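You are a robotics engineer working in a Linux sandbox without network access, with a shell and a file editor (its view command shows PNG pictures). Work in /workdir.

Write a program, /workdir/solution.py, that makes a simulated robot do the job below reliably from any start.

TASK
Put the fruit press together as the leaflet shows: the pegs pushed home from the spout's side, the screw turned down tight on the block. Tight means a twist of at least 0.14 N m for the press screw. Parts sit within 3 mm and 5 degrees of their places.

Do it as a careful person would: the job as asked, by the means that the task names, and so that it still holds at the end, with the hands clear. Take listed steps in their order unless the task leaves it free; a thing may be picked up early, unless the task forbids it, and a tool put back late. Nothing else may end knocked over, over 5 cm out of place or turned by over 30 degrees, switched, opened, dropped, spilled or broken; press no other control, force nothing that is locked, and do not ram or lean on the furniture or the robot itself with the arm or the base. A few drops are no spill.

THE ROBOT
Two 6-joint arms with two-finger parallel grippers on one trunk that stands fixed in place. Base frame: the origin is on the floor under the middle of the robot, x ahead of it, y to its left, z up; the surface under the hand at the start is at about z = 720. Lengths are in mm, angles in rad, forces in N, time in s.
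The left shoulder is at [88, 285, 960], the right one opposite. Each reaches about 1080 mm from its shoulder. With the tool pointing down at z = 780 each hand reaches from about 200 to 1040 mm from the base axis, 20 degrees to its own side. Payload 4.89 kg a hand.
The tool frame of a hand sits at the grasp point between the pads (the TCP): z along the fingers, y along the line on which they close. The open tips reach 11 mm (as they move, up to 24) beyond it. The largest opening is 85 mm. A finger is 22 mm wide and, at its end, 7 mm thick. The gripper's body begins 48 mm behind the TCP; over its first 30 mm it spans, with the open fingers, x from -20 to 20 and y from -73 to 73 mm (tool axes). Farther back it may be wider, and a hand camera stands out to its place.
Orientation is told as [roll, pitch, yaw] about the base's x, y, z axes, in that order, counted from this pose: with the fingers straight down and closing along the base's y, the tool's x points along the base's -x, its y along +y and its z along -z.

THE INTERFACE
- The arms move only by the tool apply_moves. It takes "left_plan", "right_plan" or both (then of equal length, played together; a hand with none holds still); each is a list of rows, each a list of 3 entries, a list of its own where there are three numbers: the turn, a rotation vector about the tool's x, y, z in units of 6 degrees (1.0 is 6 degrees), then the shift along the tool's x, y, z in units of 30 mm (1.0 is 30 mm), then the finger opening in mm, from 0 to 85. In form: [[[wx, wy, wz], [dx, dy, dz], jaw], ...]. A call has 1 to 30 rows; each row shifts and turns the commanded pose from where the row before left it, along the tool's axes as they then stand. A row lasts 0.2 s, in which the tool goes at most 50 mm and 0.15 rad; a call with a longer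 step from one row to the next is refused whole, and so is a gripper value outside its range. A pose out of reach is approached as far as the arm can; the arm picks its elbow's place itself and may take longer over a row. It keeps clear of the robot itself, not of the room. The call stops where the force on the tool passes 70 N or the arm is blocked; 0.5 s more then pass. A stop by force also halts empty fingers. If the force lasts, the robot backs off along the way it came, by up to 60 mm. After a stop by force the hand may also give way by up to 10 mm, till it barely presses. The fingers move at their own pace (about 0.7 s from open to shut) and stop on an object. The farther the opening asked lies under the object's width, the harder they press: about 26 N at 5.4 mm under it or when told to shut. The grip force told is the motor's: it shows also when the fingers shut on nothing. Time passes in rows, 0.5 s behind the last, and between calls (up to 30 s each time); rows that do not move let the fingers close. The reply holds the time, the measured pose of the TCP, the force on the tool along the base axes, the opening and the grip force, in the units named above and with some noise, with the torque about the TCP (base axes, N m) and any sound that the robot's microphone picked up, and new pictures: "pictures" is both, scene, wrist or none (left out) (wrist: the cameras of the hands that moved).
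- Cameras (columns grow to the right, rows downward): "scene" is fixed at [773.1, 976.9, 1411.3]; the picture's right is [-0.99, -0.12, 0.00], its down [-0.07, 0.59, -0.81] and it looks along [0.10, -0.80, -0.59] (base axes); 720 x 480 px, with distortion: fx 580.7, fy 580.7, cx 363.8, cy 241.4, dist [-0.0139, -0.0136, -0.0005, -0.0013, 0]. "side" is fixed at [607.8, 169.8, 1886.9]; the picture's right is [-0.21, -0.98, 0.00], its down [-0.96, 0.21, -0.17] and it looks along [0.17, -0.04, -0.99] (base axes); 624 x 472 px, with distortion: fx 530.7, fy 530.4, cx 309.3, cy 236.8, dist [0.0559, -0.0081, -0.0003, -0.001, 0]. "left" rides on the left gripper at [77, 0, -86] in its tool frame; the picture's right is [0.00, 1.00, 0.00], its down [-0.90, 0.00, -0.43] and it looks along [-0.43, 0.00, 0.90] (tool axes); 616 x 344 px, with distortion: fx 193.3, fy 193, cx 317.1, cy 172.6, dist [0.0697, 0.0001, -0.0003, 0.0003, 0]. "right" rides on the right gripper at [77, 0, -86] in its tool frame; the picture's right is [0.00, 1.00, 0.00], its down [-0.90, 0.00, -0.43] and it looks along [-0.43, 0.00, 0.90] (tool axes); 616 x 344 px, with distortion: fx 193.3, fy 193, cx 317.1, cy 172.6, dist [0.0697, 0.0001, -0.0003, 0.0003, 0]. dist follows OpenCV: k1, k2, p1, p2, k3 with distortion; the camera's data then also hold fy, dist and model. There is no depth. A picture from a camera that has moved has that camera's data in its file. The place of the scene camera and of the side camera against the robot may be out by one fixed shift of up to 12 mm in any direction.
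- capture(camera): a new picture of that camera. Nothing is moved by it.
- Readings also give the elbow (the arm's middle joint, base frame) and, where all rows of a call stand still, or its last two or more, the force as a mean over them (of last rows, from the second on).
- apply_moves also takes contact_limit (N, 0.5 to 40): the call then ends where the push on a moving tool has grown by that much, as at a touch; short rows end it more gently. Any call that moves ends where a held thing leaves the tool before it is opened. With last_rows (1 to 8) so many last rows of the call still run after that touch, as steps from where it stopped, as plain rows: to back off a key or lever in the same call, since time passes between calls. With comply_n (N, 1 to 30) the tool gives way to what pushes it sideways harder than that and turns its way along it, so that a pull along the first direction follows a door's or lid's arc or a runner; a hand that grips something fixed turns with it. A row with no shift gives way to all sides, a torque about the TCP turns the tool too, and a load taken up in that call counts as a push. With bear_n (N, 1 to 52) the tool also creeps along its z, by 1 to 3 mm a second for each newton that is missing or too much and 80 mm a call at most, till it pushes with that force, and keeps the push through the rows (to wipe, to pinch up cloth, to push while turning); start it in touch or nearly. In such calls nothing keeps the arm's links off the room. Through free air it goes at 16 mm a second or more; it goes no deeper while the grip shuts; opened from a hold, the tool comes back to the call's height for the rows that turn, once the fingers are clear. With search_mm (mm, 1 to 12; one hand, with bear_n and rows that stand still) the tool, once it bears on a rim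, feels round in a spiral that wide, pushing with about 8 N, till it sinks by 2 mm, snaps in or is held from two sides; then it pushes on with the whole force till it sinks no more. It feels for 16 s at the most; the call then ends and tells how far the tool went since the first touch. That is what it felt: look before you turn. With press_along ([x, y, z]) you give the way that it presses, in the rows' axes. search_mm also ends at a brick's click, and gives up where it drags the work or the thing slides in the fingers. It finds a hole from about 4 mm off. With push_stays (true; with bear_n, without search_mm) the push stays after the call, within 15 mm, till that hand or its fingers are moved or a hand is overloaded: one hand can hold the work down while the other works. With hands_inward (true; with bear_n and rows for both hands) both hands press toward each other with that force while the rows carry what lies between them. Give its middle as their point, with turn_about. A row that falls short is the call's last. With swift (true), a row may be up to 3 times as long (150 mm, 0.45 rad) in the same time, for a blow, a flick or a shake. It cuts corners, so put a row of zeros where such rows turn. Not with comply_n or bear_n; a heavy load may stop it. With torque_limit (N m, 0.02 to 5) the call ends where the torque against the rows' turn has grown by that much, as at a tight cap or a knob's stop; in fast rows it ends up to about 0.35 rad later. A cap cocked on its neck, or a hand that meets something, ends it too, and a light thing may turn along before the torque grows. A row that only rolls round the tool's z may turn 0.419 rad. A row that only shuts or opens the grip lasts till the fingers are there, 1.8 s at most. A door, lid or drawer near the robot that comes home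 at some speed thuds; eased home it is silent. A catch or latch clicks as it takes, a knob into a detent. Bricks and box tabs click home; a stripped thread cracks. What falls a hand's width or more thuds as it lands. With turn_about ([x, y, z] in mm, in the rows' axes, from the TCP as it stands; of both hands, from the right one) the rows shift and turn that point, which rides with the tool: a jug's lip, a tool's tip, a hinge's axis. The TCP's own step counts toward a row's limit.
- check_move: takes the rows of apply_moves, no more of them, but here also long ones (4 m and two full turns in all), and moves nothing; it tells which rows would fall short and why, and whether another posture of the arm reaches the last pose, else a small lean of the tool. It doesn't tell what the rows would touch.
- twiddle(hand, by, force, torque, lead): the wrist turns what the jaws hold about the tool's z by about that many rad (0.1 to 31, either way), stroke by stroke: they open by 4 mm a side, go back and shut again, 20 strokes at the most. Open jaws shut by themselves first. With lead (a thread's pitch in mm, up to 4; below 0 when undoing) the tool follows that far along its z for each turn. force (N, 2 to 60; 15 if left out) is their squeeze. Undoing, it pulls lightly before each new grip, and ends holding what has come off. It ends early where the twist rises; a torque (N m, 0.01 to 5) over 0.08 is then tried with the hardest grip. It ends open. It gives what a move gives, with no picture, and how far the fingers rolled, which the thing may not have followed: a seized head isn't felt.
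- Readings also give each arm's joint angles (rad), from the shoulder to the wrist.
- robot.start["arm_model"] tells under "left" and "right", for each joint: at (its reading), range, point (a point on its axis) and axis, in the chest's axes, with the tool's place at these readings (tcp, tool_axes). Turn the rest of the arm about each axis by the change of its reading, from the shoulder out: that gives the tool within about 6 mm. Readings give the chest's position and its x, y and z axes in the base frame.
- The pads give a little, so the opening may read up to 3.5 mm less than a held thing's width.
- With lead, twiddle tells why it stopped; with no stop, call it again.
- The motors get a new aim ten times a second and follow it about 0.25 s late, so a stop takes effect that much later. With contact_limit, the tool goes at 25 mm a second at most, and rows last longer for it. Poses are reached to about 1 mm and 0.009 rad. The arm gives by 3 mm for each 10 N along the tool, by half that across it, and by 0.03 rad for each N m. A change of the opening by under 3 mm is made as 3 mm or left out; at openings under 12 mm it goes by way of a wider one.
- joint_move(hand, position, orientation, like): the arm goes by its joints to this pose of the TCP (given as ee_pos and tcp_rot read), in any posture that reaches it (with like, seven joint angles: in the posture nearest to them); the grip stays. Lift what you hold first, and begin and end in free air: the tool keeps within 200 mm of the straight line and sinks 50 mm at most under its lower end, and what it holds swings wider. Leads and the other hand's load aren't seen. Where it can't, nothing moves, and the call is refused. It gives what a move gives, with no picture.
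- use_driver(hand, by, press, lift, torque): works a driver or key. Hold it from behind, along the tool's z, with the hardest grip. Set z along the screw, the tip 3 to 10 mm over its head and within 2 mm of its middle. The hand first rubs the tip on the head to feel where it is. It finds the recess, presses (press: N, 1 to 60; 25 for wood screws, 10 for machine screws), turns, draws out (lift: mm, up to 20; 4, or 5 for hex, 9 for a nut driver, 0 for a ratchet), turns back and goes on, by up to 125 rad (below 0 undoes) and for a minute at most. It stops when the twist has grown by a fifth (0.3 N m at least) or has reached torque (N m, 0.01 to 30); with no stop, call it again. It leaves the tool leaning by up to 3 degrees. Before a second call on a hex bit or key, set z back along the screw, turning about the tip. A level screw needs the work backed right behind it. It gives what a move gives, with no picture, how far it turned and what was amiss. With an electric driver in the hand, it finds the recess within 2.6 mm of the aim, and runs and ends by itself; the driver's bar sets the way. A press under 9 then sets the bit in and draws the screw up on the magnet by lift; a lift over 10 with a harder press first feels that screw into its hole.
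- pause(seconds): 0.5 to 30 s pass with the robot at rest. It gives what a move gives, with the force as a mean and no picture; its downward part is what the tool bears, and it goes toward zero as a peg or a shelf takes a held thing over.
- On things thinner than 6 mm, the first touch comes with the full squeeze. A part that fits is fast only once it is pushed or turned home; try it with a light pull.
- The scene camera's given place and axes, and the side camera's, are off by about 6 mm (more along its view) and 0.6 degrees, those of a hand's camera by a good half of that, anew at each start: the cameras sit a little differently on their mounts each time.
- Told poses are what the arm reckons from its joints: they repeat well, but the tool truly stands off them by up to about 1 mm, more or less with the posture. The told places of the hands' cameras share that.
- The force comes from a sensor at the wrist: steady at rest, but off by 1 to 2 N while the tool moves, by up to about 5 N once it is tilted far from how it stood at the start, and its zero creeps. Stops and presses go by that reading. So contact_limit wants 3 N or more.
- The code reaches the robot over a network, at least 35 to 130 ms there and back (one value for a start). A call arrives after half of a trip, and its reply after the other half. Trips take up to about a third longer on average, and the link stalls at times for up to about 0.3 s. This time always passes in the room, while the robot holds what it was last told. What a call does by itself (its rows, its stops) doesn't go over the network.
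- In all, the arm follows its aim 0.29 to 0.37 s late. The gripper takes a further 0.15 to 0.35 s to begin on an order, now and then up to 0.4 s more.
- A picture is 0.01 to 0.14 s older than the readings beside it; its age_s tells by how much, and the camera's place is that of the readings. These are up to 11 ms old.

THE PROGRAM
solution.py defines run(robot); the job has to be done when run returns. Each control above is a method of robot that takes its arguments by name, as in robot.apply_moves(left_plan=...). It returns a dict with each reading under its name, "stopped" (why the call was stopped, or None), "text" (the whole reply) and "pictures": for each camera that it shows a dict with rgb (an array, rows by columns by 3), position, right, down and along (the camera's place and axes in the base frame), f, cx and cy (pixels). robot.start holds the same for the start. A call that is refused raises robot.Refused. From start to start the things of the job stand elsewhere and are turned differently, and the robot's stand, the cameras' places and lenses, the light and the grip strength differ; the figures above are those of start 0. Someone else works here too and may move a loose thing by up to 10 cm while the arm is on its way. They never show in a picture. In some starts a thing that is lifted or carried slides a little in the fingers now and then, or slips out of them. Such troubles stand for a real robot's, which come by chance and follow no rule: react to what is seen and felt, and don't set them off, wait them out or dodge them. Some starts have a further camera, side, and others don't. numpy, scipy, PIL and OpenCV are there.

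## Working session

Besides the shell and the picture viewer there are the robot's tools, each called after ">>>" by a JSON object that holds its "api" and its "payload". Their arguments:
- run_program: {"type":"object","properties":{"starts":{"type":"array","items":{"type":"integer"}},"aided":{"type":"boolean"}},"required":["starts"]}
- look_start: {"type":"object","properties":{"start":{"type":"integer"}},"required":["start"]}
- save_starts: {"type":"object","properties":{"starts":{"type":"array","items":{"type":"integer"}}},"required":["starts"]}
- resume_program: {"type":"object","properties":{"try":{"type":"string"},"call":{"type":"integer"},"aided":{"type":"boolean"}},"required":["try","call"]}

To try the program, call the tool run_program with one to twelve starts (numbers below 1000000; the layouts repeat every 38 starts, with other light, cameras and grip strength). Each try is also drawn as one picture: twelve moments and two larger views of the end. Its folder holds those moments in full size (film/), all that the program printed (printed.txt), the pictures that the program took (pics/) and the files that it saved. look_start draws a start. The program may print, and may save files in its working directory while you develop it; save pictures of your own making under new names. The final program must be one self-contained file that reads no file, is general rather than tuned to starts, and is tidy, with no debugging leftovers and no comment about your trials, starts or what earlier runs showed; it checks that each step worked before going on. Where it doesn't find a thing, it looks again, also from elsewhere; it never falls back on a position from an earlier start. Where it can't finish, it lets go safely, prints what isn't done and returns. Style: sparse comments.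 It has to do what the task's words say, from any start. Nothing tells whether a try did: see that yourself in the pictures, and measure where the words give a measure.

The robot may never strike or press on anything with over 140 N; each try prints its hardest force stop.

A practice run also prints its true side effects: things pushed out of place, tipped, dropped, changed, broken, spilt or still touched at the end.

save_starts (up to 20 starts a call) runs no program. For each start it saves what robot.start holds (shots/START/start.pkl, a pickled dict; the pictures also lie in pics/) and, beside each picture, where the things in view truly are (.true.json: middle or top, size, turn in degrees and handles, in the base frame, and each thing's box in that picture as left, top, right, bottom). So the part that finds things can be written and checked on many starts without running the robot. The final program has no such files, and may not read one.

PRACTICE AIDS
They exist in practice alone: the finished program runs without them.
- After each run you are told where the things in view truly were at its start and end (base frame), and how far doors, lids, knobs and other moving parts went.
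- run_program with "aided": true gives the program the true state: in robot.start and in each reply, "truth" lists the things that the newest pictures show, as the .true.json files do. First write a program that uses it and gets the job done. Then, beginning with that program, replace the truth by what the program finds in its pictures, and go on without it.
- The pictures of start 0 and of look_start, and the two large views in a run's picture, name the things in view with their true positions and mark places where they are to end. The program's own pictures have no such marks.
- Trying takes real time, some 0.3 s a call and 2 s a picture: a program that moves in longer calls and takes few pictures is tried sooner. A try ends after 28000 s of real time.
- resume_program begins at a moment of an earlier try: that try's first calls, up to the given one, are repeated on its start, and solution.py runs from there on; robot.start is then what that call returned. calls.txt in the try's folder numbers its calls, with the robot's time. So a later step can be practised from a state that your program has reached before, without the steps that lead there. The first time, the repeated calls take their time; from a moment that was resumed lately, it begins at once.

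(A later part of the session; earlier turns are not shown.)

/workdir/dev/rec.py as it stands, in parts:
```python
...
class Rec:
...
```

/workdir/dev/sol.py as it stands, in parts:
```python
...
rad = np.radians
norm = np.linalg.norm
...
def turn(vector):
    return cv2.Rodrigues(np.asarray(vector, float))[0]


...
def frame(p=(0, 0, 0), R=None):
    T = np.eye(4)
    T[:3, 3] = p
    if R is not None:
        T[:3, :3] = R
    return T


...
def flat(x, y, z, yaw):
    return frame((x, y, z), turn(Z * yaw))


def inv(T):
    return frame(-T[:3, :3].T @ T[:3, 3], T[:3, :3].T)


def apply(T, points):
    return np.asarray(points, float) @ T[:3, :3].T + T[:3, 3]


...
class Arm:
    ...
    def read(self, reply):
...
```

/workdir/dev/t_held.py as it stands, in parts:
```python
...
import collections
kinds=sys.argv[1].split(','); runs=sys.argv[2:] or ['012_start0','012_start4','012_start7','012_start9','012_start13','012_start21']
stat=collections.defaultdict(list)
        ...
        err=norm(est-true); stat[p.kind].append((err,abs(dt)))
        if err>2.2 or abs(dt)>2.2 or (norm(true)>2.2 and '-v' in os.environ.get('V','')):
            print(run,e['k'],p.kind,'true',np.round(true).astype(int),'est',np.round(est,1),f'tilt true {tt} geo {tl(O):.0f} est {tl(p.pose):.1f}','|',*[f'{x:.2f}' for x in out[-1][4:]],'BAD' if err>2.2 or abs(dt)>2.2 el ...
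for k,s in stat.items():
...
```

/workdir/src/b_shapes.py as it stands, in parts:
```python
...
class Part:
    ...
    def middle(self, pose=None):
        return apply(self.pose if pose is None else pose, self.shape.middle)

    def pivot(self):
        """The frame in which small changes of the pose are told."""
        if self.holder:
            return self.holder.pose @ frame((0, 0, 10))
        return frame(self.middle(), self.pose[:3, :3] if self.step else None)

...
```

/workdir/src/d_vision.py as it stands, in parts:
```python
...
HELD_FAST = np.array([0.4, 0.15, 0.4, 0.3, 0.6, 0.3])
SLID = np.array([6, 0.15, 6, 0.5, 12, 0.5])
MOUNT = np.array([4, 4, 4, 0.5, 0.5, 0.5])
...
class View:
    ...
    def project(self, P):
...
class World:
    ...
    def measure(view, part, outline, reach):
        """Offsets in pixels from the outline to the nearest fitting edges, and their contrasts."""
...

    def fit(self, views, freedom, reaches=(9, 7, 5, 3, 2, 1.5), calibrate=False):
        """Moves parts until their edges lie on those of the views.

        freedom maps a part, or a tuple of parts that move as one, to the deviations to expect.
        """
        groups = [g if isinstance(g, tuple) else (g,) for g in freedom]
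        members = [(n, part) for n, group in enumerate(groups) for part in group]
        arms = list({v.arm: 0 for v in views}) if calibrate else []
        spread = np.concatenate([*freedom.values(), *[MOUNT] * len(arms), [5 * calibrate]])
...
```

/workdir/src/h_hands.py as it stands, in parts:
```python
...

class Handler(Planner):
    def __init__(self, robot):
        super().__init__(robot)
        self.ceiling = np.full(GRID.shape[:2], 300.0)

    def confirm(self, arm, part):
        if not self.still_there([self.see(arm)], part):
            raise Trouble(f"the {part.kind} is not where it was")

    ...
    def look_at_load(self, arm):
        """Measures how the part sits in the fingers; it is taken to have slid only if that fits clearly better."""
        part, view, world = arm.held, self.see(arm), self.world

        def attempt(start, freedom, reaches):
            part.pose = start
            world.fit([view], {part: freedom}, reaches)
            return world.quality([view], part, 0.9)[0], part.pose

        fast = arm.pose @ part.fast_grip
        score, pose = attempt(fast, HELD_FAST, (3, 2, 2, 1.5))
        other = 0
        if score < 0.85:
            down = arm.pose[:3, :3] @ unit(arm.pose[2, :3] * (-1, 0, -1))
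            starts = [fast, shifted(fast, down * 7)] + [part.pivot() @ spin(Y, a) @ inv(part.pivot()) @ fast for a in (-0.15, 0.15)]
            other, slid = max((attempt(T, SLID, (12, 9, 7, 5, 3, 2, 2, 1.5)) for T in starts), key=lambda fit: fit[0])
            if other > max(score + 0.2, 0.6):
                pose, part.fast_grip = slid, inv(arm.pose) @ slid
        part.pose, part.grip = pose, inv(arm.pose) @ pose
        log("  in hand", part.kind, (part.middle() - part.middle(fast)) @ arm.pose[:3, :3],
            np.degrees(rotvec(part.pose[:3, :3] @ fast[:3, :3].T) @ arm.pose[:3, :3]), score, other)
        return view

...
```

View /workdir/dev/v/b.png

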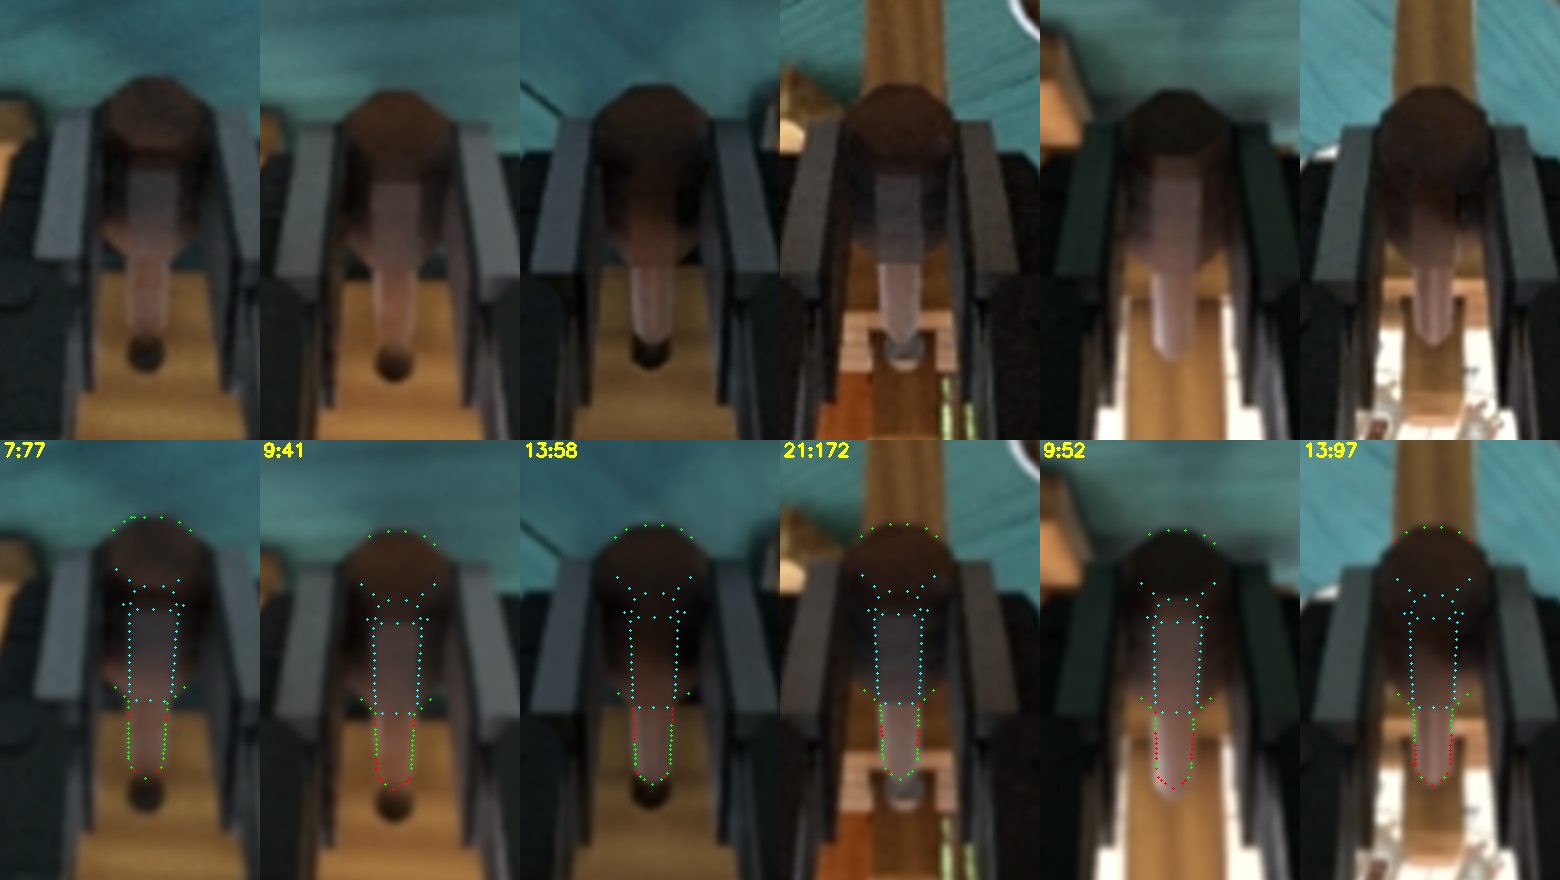

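View /workdir/dev/v/a.png

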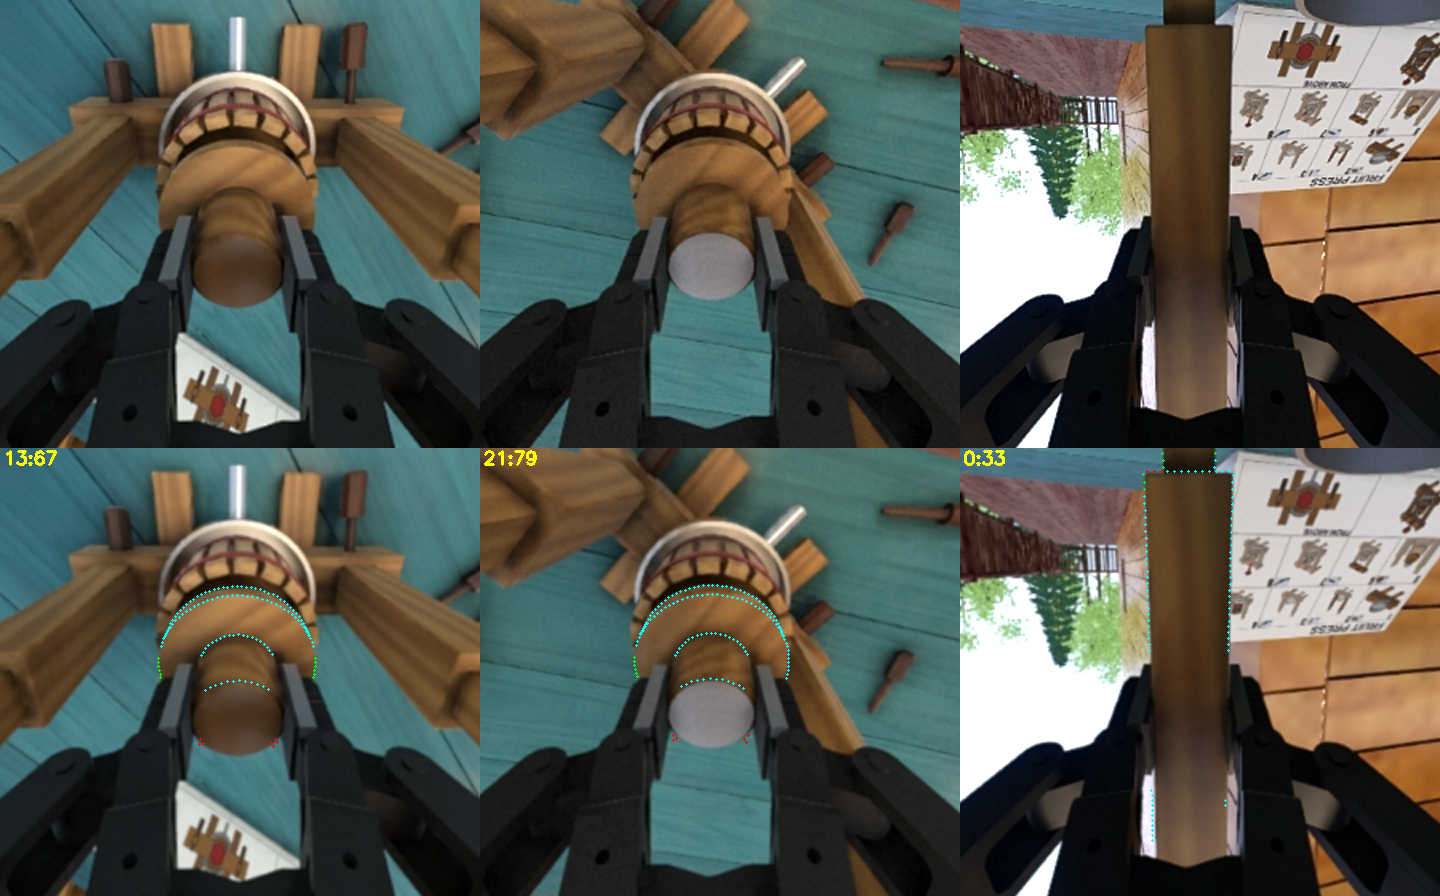

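```bash
cd /workdir && python3 - <<'E'
s=open('src/d_vision.py').read()
s=s.replace('''    def fit(self, views, freedom,''','''    def prefers(self, view, part, new, old):
        """By how much the view favours the new pose, judged by the edges that differ between the two."""
        gain = count = 0
        for part.pose in (new, old):
            outline = self.outline(view, part)
            if outline is not None:
                moved = view.project(apply(new, outline[0])) - view.project(apply(old, outline[0]))
                telling = np.abs((moved * outline[1]).sum(1)) > 1.3
                count += telling.sum()
                for part.pose, sign in ((new, 1), (old, -1)):
                    offset, contrast = self.measure(view, part, outline, 3)
                    gain += sign * (np.clip(contrast / 10, 0, 1) * np.exp(-offset ** 2))[telling].sum()
        return gain / (count + 30)

    def fit(self, views, freedom,''')
s=s.replace("SLID = np.array([6, 0.15, 6, 0.5, 12, 0.5])","SLID = np.array([1.2, 0.15, 6, 0.5, 6, 0.5])")
open('src/d_vision.py','w').write(s)
s=open('src/b_shapes.py').read()
s=s.replace('''            return self.holder.pose @ frame((0, 0, 10))
''','''            tool = self.holder.pose
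            return tool @ frame((0, 0, 10), turn(Y * np.arctan2(-tool[2, 0], -tool[2, 2])))
''')
open('src/b_shapes.py','w').write(s)
s=open('src/h_hands.py').read()
a=s.index('        def attempt('); b=s.index('        part.pose, part.grip = pose,')
s=s[:a]+'''        def attempt(start, freedom, reaches):
            part.pose = start
            world.fit([view], {part: freedom}, reaches)
            return part.pose

        fast, pivot = arm.pose @ part.fast_grip, part.pivot()
        pose = attempt(fast, HELD_FAST, (3, 2, 2, 1.5))
        starts = [pivot @ frame(Z * sunk, turn(Y * a)) @ inv(pivot) @ fast for sunk, a in ((0, 0), (8, 0), (2, -0.1), (2, 0.1))]
        fits = [attempt(T, SLID, (7, 5, 4, 3, 2, 2, 1.5)) for T in starts]
        gain, slid = max(((world.prefers(view, part, T, pose), T) for T in fits), key=lambda fit: fit[0])
        score, other = gain, (part.middle(slid) - part.middle(fast)) @ pivot[:3, :3]
        if gain > GAIN:
            pose, part.fast_grip = slid, inv(arm.pose) @ slid
'''+s[b:]
s=s.replace("class Handler(Planner):","GAIN = 0.25\n\n\nclass Handler(Planner):")
open('src/h_hands.py','w').write(s)
s=open('dev/t_held.py').read()
s=s.replace("if err>2.2 or abs(dt)>2.2 or (norm(true)>2.2 and '-v' in os.environ.get('V','')):","if err>2.6 or abs(dt)>2.2 or out[-1][4]>0.1:")
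s=s.replace("*[f'{x:.2f}' for x in out[-1][4:]]","f'{out[-1][4]:.2f}',np.round(out[-1][5],1)")
open('dev/t_held.py','w').write(s)
E
dev/build.sh dev/hooks.py dev/run1.py && cd dev && time OMP_NUM_THREADS=1 python3 t_held.py all > /tmp/o.txt; tail -7 /tmp/o.txt; awk '{k=$1 $3; if (k!=l || $2>n+1 || c<2) {print; if (k!=l|| $2>n+1) c=0; c++}; l=k; n=$2}' /tmp/o.txt | head -70 | sed 's/012_start//'
```

```text
peg 262 mean [1.06 0.43] max [3.3 3.9] bad 6
base 10 mean [0.92 0.24] max [2.2 0.5] bad 1
post 73 mean [1.27 0.32] max [3.3 0.8] bad 8
basket 22 mean [1.12 0.44] max [1.9 0.9] bad 0
block 30 mean [1.38 1.26] max [3.  2.1] bad 1
beam 27 mean [0.91 0.3 ] max [1.9 0.7] bad 0
screw 22 mean [1.   0.72] max [1.7 1.8] bad 0
0 23 base true [0 1 1] est [-1.4  1.   1.9] tilt true 1 geo 1 est 1.2 | 0.73 [-1.4  1.   1.9] 
0 27 post true [1 1 0] est [-0.1  0.4  0.2] tilt true 90 geo 90 est 90.0 | 0.20 [0.6 0.3 3. ] 
0 32 post true [0 0 0] est [-0.3  0.4  0.2] tilt true 90 geo 90 est 90.2 | 0.13 [0.3 0.3 3.5] 
0 60 basket true [ 0 -1  9] est [0.6 0.  7. ] tilt true 1 geo 1 est 0.3 | 0.34 [0.6 0.  7. ] 
0 79 block true [ 2  0 -1] est [-0.2 -0.   0.1] tilt true 0 geo 0 est 0.3 | -0.02 [-0.3  0.  -0.3] BAD
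0 95 peg true [0 1 0] est [-0.4  0.1 -0.4] tilt true 92 geo 88 est 88.2 | 0.11 [-0.8  0.2 -2. ] 
0 112 screw true [0 0 2] est [0.1 0.  0.3] tilt true 2 geo 0 est 0.2 | 0.24 [-2.2  0.1 -0.1] 
0 113 screw true [-1 -1  3] est [-0.5  0.1  2.2] tilt true 2 geo 0 est 1.3 | 0.28 [-2.3  0.1 -0. ] 
4 15 base true [-1 -1  1] est [-1.3 -1.   1.4] tilt true 1 geo 0 est 1.0 | 0.66 [-1.3 -1.   1.4] 
4 40 peg true [0 0 1] est [-0.1  0.1 -0. ] tilt true 91 geo 88 est 88.5 | 0.18 [-0.3  0.1 -1.5] 
4 65 block true [1 0 0] est [-0.2  0.2 -1. ] tilt true 0 geo 0 est 1.8 | 0.33 [ 0.   0.2 -1. ] 
4 66 block true [ 1  0 -1] est [ 0.4  0.2 -0.1] tilt true 0 geo 0 est 1.2 | 0.39 [0.4 0.  1. ] 
7 19 base true [1 1 1] est [0.8 0.9 0.8] tilt true 2 geo 1 est 1.6 | 0.62 [0.8 0.9 0.8] 
7 69 post true [-1  0  1] est [ 0.4  0.  -2.4] tilt true 90 geo 90 est 89.3 | 0.30 [-1.4  0.  -1.9] BAD
7 70 post true [-1  0  1] est [ 0.1  0.  -2.3] tilt true 0 geo 1 est 0.5 | 0.00 [-0.9  0.  -0.4] BAD
7 93 block true [2 0 0] est [ 0.8  0.  -0.8] tilt true 0 geo 0 est 1.7 | 0.36 [ 0.8  0.  -0.8] 
7 99 beam true [0 0 3] est [-0.1  0.1  2.3] tilt true 0 geo 0 est 0.1 | 0.38 [-0.1  0.1  2.3] 
7 123 screw true [0 0 0] est [-0.3 -0.   0.5] tilt true 80 geo 79 est 78.9 | 0.13 [-1.5 -0.   3.5] 
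9 50 peg true [0 1 0] est [-0.2 -0.1 -0.1] tilt true 109 geo 72 est 72.2 | 0.14 [-0.2 -0.1 -1.4] 
9 51 peg true [-1  0  0] est [-0.2 -0.1 -0.2] tilt true 114 geo 68 est 67.6 | 0.17 [-0.1 -0.2 -1.2] 
9 93 basket true [ 4  0 -2] est [ 2.3 -0.4 -2.2] tilt true 1 geo 0 est 0.6 | 0.52 [ 3.2 -0.4  0. ] 
9 98 block true [1 0 1] est [-0.2 -0.1  0. ] tilt true 0 geo 0 est 0.3 | 0.16 [-0.1 -0.1  0.5] 
9 100 block true [1 0 1] est [ 0.2 -0.   0.1] tilt true 0 geo 0 est 0.1 | 0.13 [-0.1 -0.1  0.3] 
9 158 screw true [1 0 0] est [ 0.2 -0.1  0.3] tilt true 80 geo 79 est 79.3 | 0.17 [-1.3 -0.2  1.9] 
13 23 base true [0 1 1] est [-0.4  0.5  0.9] tilt true 1 geo 1 est 0.8 | 0.37 [-0.4  0.5  0.9] 
13 28 post true [1 0 1] est [0.6 0.1 1.5] tilt true 93 geo 91 est 92.8 | 0.32 [0.6 0.1 1.5] 
13 41 post true [ 2 -1  3] est [0.6 0.  0.3] tilt true 1 geo 1 est 0.6 | 0.00 [-1.6  0.   2.2] BAD
13 42 post true [2 0 3] est [0.6 0.  0.3] tilt true 1 geo 1 est 0.5 | 0.00 [-1.7  0.   2.2] BAD
13 62 basket true [0 0 9] est [-0.5 -0.   9.2] tilt true 0 geo 0 est 0.4 | 0.39 [-0.5 -0.   9.2] 
13 67 block true [2 0 0] est [ 0.9 -0.1 -0. ] tilt true 0 geo 0 est 1.1 | 0.27 [ 0.9 -0.1 -0. ] 
13 84 peg true [1 0 2] est [0. 0. 0.] tilt true 91 geo 87 est 87.1 | 0.12 [0.3 0.  1.1] BAD
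21 15 block true [2 0 0] est [ 0.9  0.1 -0.4] tilt true 0 geo 0 est 1.7 | 0.41 [ 0.9  0.1 -0.4] 
21 41 post true [ 1  0 -1] est [-0.1 -0.1 -0. ] tilt true 0 geo 1 est 0.4 | 0.13 [-0.3 -0.1 -0.2] 
21 42 post true [ 1  0 -1] est [-0.  -0.1 -0. ] tilt true 0 geo 1 est 0.4 | 0.15 [-0.1 -0.1 -0.2] 
21 49 peg true [1 0 2] est [ 1.  -0.3  1.7] tilt true 87 geo 90 est 92.8 | 0.26 [ 0.3 -0.3  2. ] 
21 54 peg true [1 1 3] est [0.2 0.  0.1] tilt true 86 geo 90 est 90.2 | 0.23 [0.4 0.  2.5] BAD
21 55 peg true [1 1 3] est [0.2 0.  0.1] tilt true 86 geo 90 est 90.1 | 0.25 [0.1 0.  2.7] BAD
21 71 basket true [-2 -1  4] est [-0.7  0.1  4.8] tilt true 1 geo 0 est 0.3 | 0.36 [-0.7  0.1  4.8] 
21 78 block true [ 1  1 -1] est [ 0.3  0.  -0.2] tilt true 0 geo 0 est 0.1 | 0.23 [ 1.1  0.  -1.1] 
21 79 block true [1 1 1] est [1.  0.  2.8] tilt true 0 geo 0 est 1.6 | 0.40 [1.  0.  2.8] 
21 107 beam true [1 0 2] est [ 0.7 -0.3  2.7] tilt true 0 geo 0 est 0.2 | 0.53 [-0.1 -0.3  2.8] 
21 132 peg true [ 1  0 -1] est [-0.2  0.1 -0.2] tilt true 90 geo 90 est 90.3 | 0.17 [-0.7  0.1 -1. ] 
21 170 peg true [ 0  0 -2] est [-0.5  0.1 -0.3] tilt true 90 geo 90 est 90.2 | 0.19 [-0.3  0.1 -1.8] 
21 189 screw true [0 1 0] est [ 0.2 -0.  -0.1] tilt true 80 geo 80 est 79.7 | 0.22 [ 0.8  0.1 -1. ] 
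21 193 screw true [-1  0 -1] est [-0.7 -0.1  0.7] tilt true 80 geo 80 est 79.9 | 0.12 [-1.8  0.1  4.2] 
21 195 screw true [-1  1  0] est [-0.2  0.1  0.4] tilt true 1 geo 0 est 0.2 | 0.14 [-1.3  0.1 -0.3] 
peg 262 mean [1.06 0.43] max [3.3 3.9] bad 6
base 10 mean [0.92 0.24] max [2.2 0.5] bad 1
post 73 mean [1.27 0.32] max [3.3 0.8] bad 8
basket 22 mean [1.12 0.44] max [1.9 0.9] bad 0
block 30 mean [1.38 1.26] max [3.  2.1] bad 1
beam 27 mean [0.91 0.3 ] max [1.9 0.7] bad 0
screw 22 mean [1.   0.72] max [1.7 1.8] bad 0
real	1m11.332s
user	1m10.769s
sys	0m0.147s
```

```bash
cd /workdir && for r in 011_start5 011_start6 012_start0 012_start4 012_start7 012_start13; do echo == $r; python3 - $r <<'E'
import sys,re
kind=None; true=None
for l in open(f'/workdir/runs/{sys.argv[1]}/printed.txt'):
    if l.startswith('take'): kind=l.split()[1]
    m=re.search(r'TRUE (\[.*?\]) tilt (\d+) (\d+)',l)
    if m: true=m.groups()
    if '  push' in l and not(kind=='peg' and true and (max(abs(int(x)) for x in true[0][1:-1].split())>2 or abs(int(true[1])-int(true[2]))>3)): print(kind,l[l.index('push'):].strip(),true and true[0])
    if 'misfit' in l and kind in('peg','basket'): print('     ',l[l.index('misfit'):].strip())
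E
done
```

```text
== 011_start5
== 011_start6
== 012_start0
post push -1.50 0.37 [1.4 -0.5 4.2] [0.5 0.1 0.0] [1 1 1]
post push 9.00 10.33 [-0.1 -0.6 5.3] [0.0 0.0 0.0] [ 1  0 -3]
peg push -1.50 -0.45 [-5.4 -0.2 1.0] [0.0 0.0 0.0] [0 0 0]
      misfit peg [-1.1 -0.0 0.0] 0.83 10.88
peg push -1.50 -0.24 [-3.7 -0.4 1.2] [0.1 -0.3 0.2] [-1  1  0]
      misfit peg [-1.0 0.0 0.0] 0.88 9.66
basket push -1.50 0.48 [0.0 -0.2 5.3] [0.0 0.0 0.0] [0 0 1]
      misfit basket [-0.1 -0.1 0.0] 0.79 12.20
block push 0.00 1.48 [0.7 -0.4 2.9] [0.0 0.0 0.0] [ 2 -1  0]
beam push 0.00 0.39 [-0.4 0.6 2.4] [0.0 0.0 0.0] [1 1 0]
      misfit peg [-4.3 0.0 0.0] 0.27 11.07
peg push 26.70 28.45 [-4.8 -0.3 0.2] [0.0 0.0 0.0] [ 0  0 -2]
peg push 10.70 12.79 [-5.1 -0.5 0.2] [0.0 -0.1 -0.4] [ 0  0 -2]
      misfit peg [1.7 -0.0 0.0] 0.31 8.79
screw push -1.00 0.84 [-0.5 0.5 5.2] [0.0 0.0 0.0] [-1 -1  2]
== 012_start4
post push -1.50 0.18 [0.2 -0.4 3.1] [0.2 -0.3 0.0] [0 0 1]
post push -1.50 0.14 [-0.2 -0.6 3.9] [0.3 -0.2 0.0] [0 0 0]
peg push -1.50 -0.36 [-4.8 -1.0 0.7] [0.0 0.0 0.0] [-1  0  1]
      misfit peg [-0.7 0.0 0.0] 0.83 9.44
peg push 50.20 51.49 [-2.6 0.0 -0.1] [0.0 0.0 0.0] [ 1  0 -2]
basket push 0.00 0.15 [-0.4 -0.4 2.9] [0.0 0.0 0.0] [0 0 0]
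      misfit basket [0.3 -0.4 0.0] 0.83 11.99
block push -1.50 1.01 [0.3 0.3 3.4] [-0.4 -0.0 0.0] [ 1  0 -1]
beam push 0.00 0.24 [0.1 -0.2 2.4] [0.0 0.0 0.0] [-1  0  0]
peg push -6.00 -5.70 [-0.9 -0.4 0.5] [0.1 -0.3 1.2] [-1  0  0]
      misfit peg [0.1 0.0 -0.0] 0.51 9.31
peg push -6.00 -6.08 [-0.9 0.2 0.6] [-0.1 0.2 2.0] [0 0 1]
      misfit peg [-0.4 0.0 0.0] 0.81 9.08
screw push -1.00 1.41 [-0.7 -0.6 6.8] [0.0 0.0 0.0] [ 1  0 -1]
== 012_start7
post push 32.00 33.05 [1.2 -1.0 2.5] [0.0 0.0 0.0] [1 0 0]
post push 35.00 36.78 [-0.3 -0.6 3.9] [0.0 0.0 0.0] [1 0 0]
post push -3.00 -0.09 [0.1 0.0 5.4] [0.4 -1.2 0.0] [1 1 0]
post push -1.50 0.34 [-1.1 0.8 5.7] [0.0 0.0 0.0] [0 0 0]
peg push -1.50 -0.77 [-3.9 1.7 0.3] [0.0 0.0 0.0] [-1  0  0]
      misfit peg [-1.0 0.0 0.0] 0.82 11.09
peg push -1.50 -0.34 [-2.1 2.6 -0.3] [0.1 0.2 0.4] [0 0 1]
      misfit peg [-0.6 0.0 0.0] 1.00 10.57
basket push -1.50 0.10 [0.3 -1.1 3.3] [0.0 0.0 0.0] [0 1 1]
      misfit basket [0.4 -0.1 0.0] 0.78 12.90
block push 1.50 3.59 [-0.5 0.6 4.9] [0.0 0.0 0.0] [-2  0  0]
beam push -1.50 0.50 [-0.5 0.4 5.4] [0.0 0.0 0.0] [1 0 0]
peg push -6.00 -6.63 [-1.0 0.7 0.2] [0.2 0.4 1.6] [0 0 0]
      misfit peg [-0.3 0.0 0.0] 0.87 10.24
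peg push 18.70 20.03 [-4.4 0.8 -1.0] [0.0 0.0 0.0] [-1  1 -1]
peg push 10.70 10.42 [-1.9 1.7 0.0] [-0.1 -0.2 1.9] [0 0 0]
      misfit peg [-5.5 -0.0 0.0] 0.50 8.82
screw push 0.50 0.83 [-0.5 -0.7 3.0] [0.0 0.0 0.0] [0 0 1]
== 012_start13
post push -1.50 0.29 [-0.4 -0.3 3.8] [0.0 0.0 0.0] [1 0 0]
post push 0.00 1.41 [0.0 -0.4 3.1] [0.0 0.0 0.0] [2 0 2]
      misfit peg [-1.7 0.0 0.0] 0.32 9.35
peg push -1.50 -1.13 [-3.2 -0.7 1.1] [0.0 -0.1 1.1] [1 0 1]
      misfit peg [-1.1 0.0 0.0] 0.61 11.09
basket push -3.00 -0.76 [0.6 0.0 5.2] [0.0 0.0 0.0] [0 0 0]
      misfit basket [-0.1 -0.5 0.0] 0.77 11.93
block push 3.00 3.82 [0.1 -0.1 2.3] [0.0 0.0 0.0] [-1  0  2]
beam push -1.50 0.04 [0.3 -1.0 4.7] [0.0 0.0 0.0] [0 0 0]
peg push -6.00 -6.33 [-1.1 -0.3 0.1] [-0.0 0.1 -0.9] [ 1  0 -1]
      misfit peg [0.1 0.0 0.0] 0.73 10.21
peg push -6.00 -5.75 [-0.9 -0.1 0.0] [0.1 -0.3 1.5] [1 0 0]
      misfit peg [-0.8 0.0 0.0] 0.47 9.82
screw push -1.00 1.25 [-0.1 -0.1 5.8] [0.0 0.0 0.0] [0 0 0]
```

```bash
cd /workdir/dev && cat > t_lean.py <<'E'
from rec import *
for run in sys.argv[1:]:
    r=Rec(run); print(run); last=None; base=None
    for k,e in enumerate(r.R):
        T=e['truth']; th=T['things'] if isinstance(T,dict) else T
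        if not th: continue
        b=[t for t in th if t['name']=='press base']
        if not b: continue
        B=flat(*b[0]['centre'][:2],720,rad(b[0]['yaw'])+np.pi)@frame((0,-1.5,0))
        out=[]
        for t in th:
            c=apply(inv(B),t['centre'])
            if t['name'] in('press beam','press post','press screw','press peg') and c[2]>100 and abs(c[1])<24 and abs(c[0])<100: out.append((t['name'][6:],*np.round(c).astype(int).tolist(),t.get('tilt')))
        out.sort()
        if any(o[0]=='beam' and o[3]<212 for o in out) and out!=last: print(k,b[0]['yaw'],' '.join(f'{o[0]}({o[1]},{o[2]},{o[3]};{o[4]})' for o in out))
        last=out
    del r
E
OMP_NUM_THREADS=1 python3 t_lean.py 012_start{0,4,13} | cut -c1-170 | awk '/^012/{n=0} n++<16'
```

```text
012_start0
89 -75.0 beam(-1,0,209;0) post(-92,-1,133;0) post(92,1,133;0)
94 -75.0 beam(-1,-1,209;0) post(-92,-1,133;0) post(92,0,133;0)
96 -76.0 beam(0,-1,209;0) post(-91,-1,133;0) post(92,0,133;0)
100 -76.0 beam(0,1,209;0) peg(90,21,224;92) post(-91,-1,133;0) post(92,1,133;0)
105 -75.0 beam(-1,0,209;0) peg(90,21,224;92) post(-91,0,133;0) post(92,0,133;0)
107 -75.0 beam(-1,0,209;0) peg(90,21,224;92) post(-92,-1,133;0) post(92,0,133;0)
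109 -75.0 beam(1,0,209;0) peg(92,21,224;93) post(-91,0,133;0) post(92,1,133;0)
112 -75.0 beam(1,0,209;0) peg(92,21,224;93) post(-91,0,133;0) post(92,1,133;0) screw(1,-2,301;2)
113 -75.0 beam(1,0,209;0) peg(92,21,224;93) post(-91,0,133;0) post(92,1,133;0) screw(1,-3,295;2)
114 -75.0 beam(1,0,209;0) peg(92,20,224;93) post(-91,0,133;0) post(92,1,133;0) screw(1,0,268;0)
116 -75.0 beam(1,0,209;0) peg(92,20,224;93) post(-91,0,133;0) post(93,0,133;0) screw(1,0,228;0)
012_start4
76 -73.0 beam(1,0,209;0) post(-91,-1,133;0) post(93,0,133;0)
81 -73.0 beam(1,0,209;0) peg(92,14,224;92) post(-91,-1,133;0) post(93,0,133;0)
87 -73.0 beam(1,0,209;0) peg(-91,14,224;92) peg(93,15,224;93) post(-90,0,133;0) post(92,2,133;0)
90 -73.0 beam(1,0,209;0) peg(-91,14,224;92) peg(93,15,224;93) post(-90,0,133;0) post(92,2,133;0) screw(1,1,299;1)
91 -73.0 beam(1,0,209;0) peg(-91,14,224;92) peg(93,15,224;93) post(-90,0,133;0) post(92,2,133;0) screw(1,1,293;1)
92 -73.0 beam(1,0,209;0) peg(-92,14,224;93) peg(93,16,224;93) post(-90,0,133;0) post(92,2,133;0) screw(1,0,268;0)
94 19.0 beam(0,1,209;0) peg(93,22,224;93) post(-92,1,133;0) post(92,2,133;0) screw(0,1,228;0)
012_start13
80 -80.0 beam(1,-1,209;0) post(-92,-1,133;0) post(92,0,133;0)
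85 -80.0 beam(1,-1,209;0) peg(92,14,224;92) post(-92,-1,133;0) post(92,0,133;0)
92 -79.0 beam(1,-1,209;0) peg(93,14,224;93) post(-91,-1,133;0) post(92,0,133;0)
94 -78.0 beam(1,-1,209;0) peg(93,14,224;93) post(-91,-1,133;0) post(93,0,133;0)
96 -77.0 beam(1,-1,209;0) peg(92,13,224;93) post(-92,0,133;0) post(92,-1,133;0)
98 -77.0 beam(0,0,209;0) peg(92,13,224;93) post(-92,0,133;0) post(92,-1,133;0)
100 -76.0 beam(1,0,209;0) peg(93,13,224;93) post(-92,1,133;0) post(92,-1,133;0)
102 -76.0 beam(0,-1,209;0) peg(93,14,224;93) post(-91,0,133;0) post(92,0,133;0)
104 -75.0 beam(-1,0,209;0) peg(92,14,224;93) post(-91,0,133;0) post(92,0,133;0)
106 -75.0 beam(0,-1,209;0) peg(92,14,224;93) post(-92,-1,133;0) post(92,0,133;0)
108 -74.0 beam(0,-1,209;0) peg(93,13,224;93) post(-91,0,133;0) post(92,-1,133;0)
110 -73.0 beam(-1,0,209;0) peg(93,14,224;93) post(-92,0,133;0) post(91,0,133;0)
130 -73.0 beam(0,1,209;0) peg(-92,14,224;92) peg(92,14,224;93) post(-92,0,133;0) post(91,0,133;0)
133 -73.0 beam(0,1,209;0) peg(-92,14,224;92) peg(92,14,224;93) post(-92,0,133;0) post(91,0,133;0) screw(1,0,302;1)
134 -73.0 beam(0,1,209;0) peg(-92,14,224;92) peg(92,14,224;93) post(-92,0,133;0) post(91,0,133;0) screw(1,0,295;1)
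```

```bash
cd /workdir/dev && cat > t_bask.py <<'E'
from rec import *
for run in sys.argv[1:]:
    r=Rec(run); print(run); last=None; base=None
    for k,e in enumerate(r.R):
        T=e['truth']; th=T['things'] if isinstance(T,dict) else T
        if not th: continue
        b=[t for t in th if t['name']=='press base']
        if not b: continue
        B=flat(*b[0]['centre'][:2],720,rad(b[0]['yaw'])+np.pi)@frame((0,-1.5,0))
        out=[]
        for t in th:
            c=apply(inv(B),t['centre'])
            if t['name'] in('slatted basket','pressing block') and c[2]>100 and c[2]<150 and abs(c[1])<24 and abs(c[0])<100: out.append((t['name'][-6:],*np.round(c).astype(int).tolist(),t.get('tilt')))
        out.sort()
        if len(out)==2 and (last is None or len(last)<2 or np.abs(np.array([o[1:] for o in out])-np.array([o[1:] for o in last])).max()>1): print(k,b[0]['yaw'],' '.join(f'{o[0]}({o[1]},{o[2]},{o[3]};{o[4]})' for o in out)); last=out
    del r
E
OMP_NUM_THREADS=1 python3 t_bask.py 012_start{0,4,7,9,13,21} | cut -c1-170 | awk '/^012/{n=0} n++<8'; grep -n "Setback" -B9 ../runs/012_start9/printed.txt | cut -c1-170 | tail -22; grep -n "stop:" ../runs/012_start21/printed.txt | grep -v "contact\|touch" | cut -c1-200 | head
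```

```text
012_start0
82 -75.0  block(-1,1,145;0) basket(-1,0,107;0)
109 -75.0  block(0,1,145;0) basket(1,0,107;0)
012_start4
70 -73.0  block(1,1,145;0) basket(0,-1,107;0)
94 19.0  block(-1,2,145;0) basket(0,2,107;0)
012_start7
96 -120.0  block(2,0,145;0) basket(2,0,107;0)
117 -119.0  block(2,2,145;0) basket(2,2,107;0)
128 76.0  block(8,1,145;0) basket(8,0,107;0)
012_start9
101 -100.0  block(1,0,145;0) basket(0,1,107;0)
119 -102.0  block(1,-1,145;0) basket(-1,-1,107;0)
126 -104.0  block(0,0,145;0) basket(0,1,107;0)
131 -106.0  block(1,0,145;0) basket(0,-1,107;0)
012_start13
69 -80.0  block(0,0,145;0) basket(0,0,107;0)
110 -73.0  block(-1,0,145;0) basket(-2,0,107;0)
137 6.0  block(1,0,145;0) basket(0,0,107;0)
012_start21
89 -120.0  block(-1,2,145;0) basket(0,0,107;0)
198 -28.0  block(-1,2,145;0) basket(0,2,107;0)
--
273-  press [0.1 0.1 -0.0] 0.04 0.84 32.50
274-  #128@1014 TRUE [-7  1  4] tilt 101 90  in hand peg [0.0 -0.0 0.0] [-0.0 0.0 -0.0] 0.68 0.72
275-  press [-0.1 -0.0 -0.1] 0.06 0.88 32.89
276-  push 34.70 35.94 [-4.8 1.7 -0.2] [0.0 0.0 0.0]
277-  #129@1032 TRUE [-7  1  4] tilt 101 90  in hand peg [-0.0 0.0 -0.1] [-0.0 -0.1 -0.0] 0.72 0.75
278-  press [0.9 -1.2 0.1] 1.08 0.88 33.00
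279-  #130@1034 TRUE [-7  1  4] tilt 101 90  in hand peg [0.0 -0.0 0.1] [-0.0 0.0 -0.0] 0.71 0.67
280-  press [0.1 0.2 0.0] 0.01 0.85 32.69
281-  push 34.70 36.45 [-4.2 2.1 0.9] [0.0 0.0 0.0]
282:Setback: the upper peg does not go in
--
321-  #158@1244 TRUE [0 0 0] tilt 80 79  in hand screw [0.2 -0.1 0.3] [0.0 -0.1 -0.1] 0.49 0.54
322-  #159@1256 TRUE [0 0 0] tilt 1 0  in hand screw [7.8 -0.2 -1.2] [-0.0 -8.2 -0.1] 0.43 0.64
323-  #160@1258 TRUE [-7  0  1] tilt 9 0  in hand screw [-0.1 -0.0 -0.2] [-0.0 0.1 -0.0] 0.42 0.51
324-  #161@1259 TRUE [-7  0  1] tilt 9 0  in hand screw [-0.0 -0.0 -0.2] [-0.0 0.1 -0.0] 0.43 0.39
325-  #162@1260 TRUE [-6  0  2] tilt 9 0  in hand screw [-0.1 -0.1 -0.2] [-0.0 0.0 -0.0] 0.44 0.48
326-  push -5.50 -3.40 [0.8 0.1 5.4] [0.3 0.1 0.0]
327-  #163@1287  misfit screw [0.0 0.0 0.9] 0.64 7.14
328-  over [-11.1 51.7 23.7 90.3 90.3 116.1]
329-  #164@1299  press [0.0 1.1 0.0] 0.21 0.97 21.96
330:Setback: the fingers met something above the knob
32:   stop: stopped in row 13 (right hand): the force on the tool changed by as much as was asked; the commanded pose now 
42:   stop: stopped in row 12 (left hand): the force on the tool changed by as much as was asked; the commanded pose now l
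52:   stop: stopped in row 12 (left hand): the force on the tool changed by as much as was asked; the commanded pose now l
62:   stop: stopped in row 13 (left hand): the force on the tool changed by as much as was asked; the commanded pose now l
71:   stop: stopped in row 13 (right hand): the force on the tool changed by as much as was asked; the commanded pose now 
210:   stop: stopped in row 4 (left hand): the held thing left the tool; the commanded pose is now the measured one
338:   stop: stopped in row 12 (right hand): the force on the tool changed by as much as was asked; the commanded pose now 
399:   stop: stopped in row 12 (right hand): the force on the tool changed by as much as was asked; the commanded pose now 
486:   stop: out of reach
536:   stop: out of reach
```

```bash
cd /workdir; sed -n 330,345p runs/012_start9/printed.txt | cut -c1-190; echo; grep -n "stop:" runs/012_start*/printed.txt | grep -v "changed by as much\|torque grew" | cut -c1-220; echo; sed -n 478,490p runs/012_start21/printed.txt | cut -c1-160; grep -n "Setback" -B6 -A3 runs/012_start7/printed.txt | grep -v "   turn" | cut -c1-170 | head -36
```

```text
Setback: the fingers met something above the knob
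  #165@1308  #166@1312  #167@1315  #168@1319  #169@1322  #170@1329  #171@1332  #172@1336  #173@1340  #174@1343  #175@1347  #176@1352  confirm base 1.14 0.00 0.72 48.71
  confirm stand 0.33 0.00 1.00 23.19
site [828.9 132.7 720.0] 74.53
  over [-11.1 51.1 24.2 90.0 90.0 115.6]
  #177@1363  press [0.0 0.5 0.0] 0.13 0.97 21.84
  knob 50.90 [-0.7 -1.3 0.3] [0.0 0.0 209.4]
   turn 60 42.68 326.52 0.020 [-0.7 -1.4 2.2] 
   turn 120 41.34 325.22 0.040 [-0.4 -1.5 2.9] 
   turn 180 40.01 323.72 0.030 [-0.8 -0.2 2.5] 
   turn 240 38.68 322.52 0.020 [0.3 -0.5 2.4] 
  knob 50.40 [-0.6 -1.2 -0.1] [0.0 0.0 204.0]
   turn 60 37.34 319.32 0.030 [0.0 -0.7 3.2] 
   turn 120 36.01 318.02 0.040 [0.4 -0.6 3.4] 
   turn 180 34.68 316.62 0.030 [0.6 -1.1 2.4] 
   turn 240 33.35 315.52 0.020 [0.0 -0.5 2.9] 

runs/012_start0/printed.txt:146:   stop: stopped in row 4 (right hand): the held thing left the tool; the commanded pose is now the measured one
runs/012_start13/printed.txt:359:   stop: out of reach
runs/012_start13/printed.txt:409:   stop: out of reach
runs/012_start13/printed.txt:459:   stop: out of reach
runs/012_start13/printed.txt:509:   stop: out of reach
runs/012_start21/printed.txt:210:   stop: stopped in row 4 (left hand): the held thing left the tool; the commanded pose is now the measured one
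runs/012_start21/printed.txt:486:   stop: out of reach
runs/012_start21/printed.txt:536:   stop: out of reach
runs/012_start21/printed.txt:586:   stop: out of reach
runs/012_start21/printed.txt:636:   stop: out of reach
runs/012_start21/printed.txt:669:  #214@2036  #215@2040  #216@2043  #217@2047  #218@2051  #219@2054  #220@2059  #221@2066  #222@2069  #223@2073  #224@2076  #225@2081   stop: stopped in row 19 (right hand): the force on t
runs/012_start21/printed.txt:685:  #256@2241  #257@2245  #258@2248  #259@2252  #260@2256  #261@2259  #262@2264  #263@2271  #264@2274  #265@2278  #266@2281  #267@2286   stop: stopped in row 18 (right hand): the force on t
runs/012_start4/printed.txt:256:   stop: out of reach
runs/012_start4/printed.txt:306:   stop: out of reach
runs/012_start4/printed.txt:356:   stop: out of reach
runs/012_start4/printed.txt:406:   stop: out of reach
runs/012_start4/printed.txt:456:   stop: out of reach
runs/012_start7/printed.txt:76:   stop: stopped in row 10 (left hand): the held thing left the tool; the commanded pose is now the measured one
runs/012_start7/printed.txt:326:   stop: out of reach
runs/012_start7/printed.txt:376:   stop: out of reach
runs/012_start7/printed.txt:426:   stop: out of reach
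runs/012_start7/printed.txt:476:   stop: out of reach

   turn 205 1.59 287.30 0.220 [0.3 0.8 -0.4] stopped in row 1 (right hand): the torque grew by the amount asked; the commanded pose is now the measured one
   turn 210 1.53 286.50 -0.010 [0.9 0.3 -0.3] stopped in row 1 (right hand): the torque grew by the amount asked; the commanded pose is now the measured one
   turn 215 1.51 287.20 0.210 [1.0 0.7 -0.3] stopped in row 1 (right hand): the torque grew by the amount asked; the commanded pose is now the measured one
   turn 220 1.46 286.50 -0.050 [0.6 0.5 -0.4] stopped in row 1 (right hand): the torque grew by the amount asked; the commanded pose is now the measured one
   turn 225 1.45 287.40 0.200 [-0.3 0.4 0.2] stopped in row 1 (right hand): the torque grew by the amount asked; the commanded pose is now the measured one
   turn 230 1.39 286.40 0.030 [-0.6 1.4 -0.4] stopped in row 1 (right hand): the torque grew by the amount asked; the commanded pose is now the measured one
   turn 235 1.38 287.20 0.200 [-0.1 0.5 -0.4] stopped in row 1 (right hand): the torque grew by the amount asked; the commanded pose is now the measured one
   turn 240 1.33 286.30 -0.030 [-0.4 0.7 -0.8] stopped in row 1 (right hand): the torque grew by the amount asked; the commanded pose is now the measured one
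   stop: out of reach
  knob 50.40 [0.6 0.9 -0.6] [-0.0 0.0 168.0]
   turn 5 1.32 287.50 0.200 [-0.2 0.7 -0.4] stopped in row 1 (right hand): the torque grew by the amount asked; the commanded pose is now the measured one
   turn 10 1.26 286.90 0.030 [-0.1 1.0 -2.5] stopped in row 1 (right hand): the torque grew by the amount asked; the commanded pose is now the measured one
   turn 15 1.25 287.70 0.210 [0.1 0.6 0.0] stopped in row 1 (right hand): the torque grew by the amount asked; the commanded pose is now the measured one
71-  #33@225  confirm post 0.11 0.00 0.93 33.98
72-  closed 26.00 [-0.5 0.3 -0.2] [-0.1 -0.3 0.1]
73-  lifted 26.00 [-0.3 0.2 -2.2] [-0.0 0.0 -0.0]
74-  #34@232 TRUE [1 0 1] tilt 90 90  in hand post [-0.1 0.2 -0.0] [0.0 0.1 0.1] 0.91 0
75-SOUND 235.00 heard: thud
76-   stop: stopped in row 10 (left hand): the held thing left the tool; the commanded pose is now the measured one
77:Setback: the post slipped out of the left hand
78-  #35@238  #36@241  #37@245  #38@248  #39@252  #40@256  #41@262  #42@268  #43@272  #44@275  #45@279  #46@282  #47@286  #48@290  confirm base 0.77 0.00 0.84 87.69
79-  confirm beam 0.20 0.00 0.87 53.63
80-  confirm basket 0.12 0.10 0.89 28.49
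--
88-detect post 0.90
89-site [779.5 20.8 720.7] 59.93
90-aside post [793.8 319.8 733.5] [708.0 280.0 733.5]
91-take post left 15.96 [2.4 54.3 70.0 90.0 90.0 -5.3]
92-  #49@302  confirm post 0.56 0.00 0.95 20.87
93-   stop: stopped in row 8 (left hand): the force on the tool changed by as much as was asked; the commanded pose now li
94:Setback: the fingers met something above the post
95-  #50@308  #51@312  #52@315  #53@319  #54@322  #55@326  #56@331  #57@338  #58@341  #59@344  #60@348  #61@352  #62@355  #63@360  confirm base 0.19 0.00 0.85 102.27
96-  confirm beam 0.24 0.00 0.85 41.46
97-  confirm post 0.22 0.00 0.92 39.40
--
493-  #128@1317  press [2.7 0.5 0.0] 1.27 0.07 22.26
494:Setback: the press is not where it was
495-  #129@1323  #130@1326  #131@1330  #132@1333  #133@1337  #134@1341  #135@1346  #136@1353  #137@1356  #138@1360  #139@1363  #140@1367  #141@1371  #142@1376  confirm ba
496-detect base 0.55
497-  confirm stand 0.28 0.00 0.98 21.86
498-site [780.4 17.3 720.0] 61.99
499-  over [-19.9 50.1 33.5 90.2 90.1 110.8]
500-  #143@1390  press [2.4 0.4 0.0] 1.57 0.10 22.20
501:Setback: the press is not where it was
502-  #144@1396  #145@1399  #146@1403  #147@1406  #148@1410  #149@1416  #150@1422  #151@1429  #152@1432  #153@1435  #154@1439  #155@1443  #156@1447  #157@1452  confirm ba
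503-detect base 0.56
504-  confirm stand 0.25 0.00 1.00 21.92
505-site [690.0 80.0 720.5] 90.00
506:Setback: there is no way to take the base
```

```bash
cd /workdir; grep -h "confirm" runs/01[0-2]_start*/printed.txt | sed 's/.*confirm/confirm/' | awk '$3>4 || $5<0.55' | sort | uniq -c | sort -k4 -n -r | head -20; grep -n "Setback" runs/01[01]_start*/printed.txt | head; cd dev; OMP_NUM_THREADS=1 python3 rec.py 012_start7 1.3 0,0,616,344 2 49 50
```

```text
      1 confirm screw 5.59 0.03 0.25 6.93
      1 confirm screw 1.96 0.02 0.50 21.13
      1 confirm base 1.57 0.03 0.07 65.91
      1 confirm base 1.42 0.01 0.09 64.55
      1 confirm base 0.70 0.00 0.15 51.01
      1 confirm base 0.66 0.00 0.07 72.07
      1 confirm base 0.65 0.00 0.09 65.17
      1 confirm base 0.54 0.01 0.07 47.10
      1 confirm base 0.33 0.00 0.05 46.78
      1 confirm base 0.20 0.01 0.08 64.93
```

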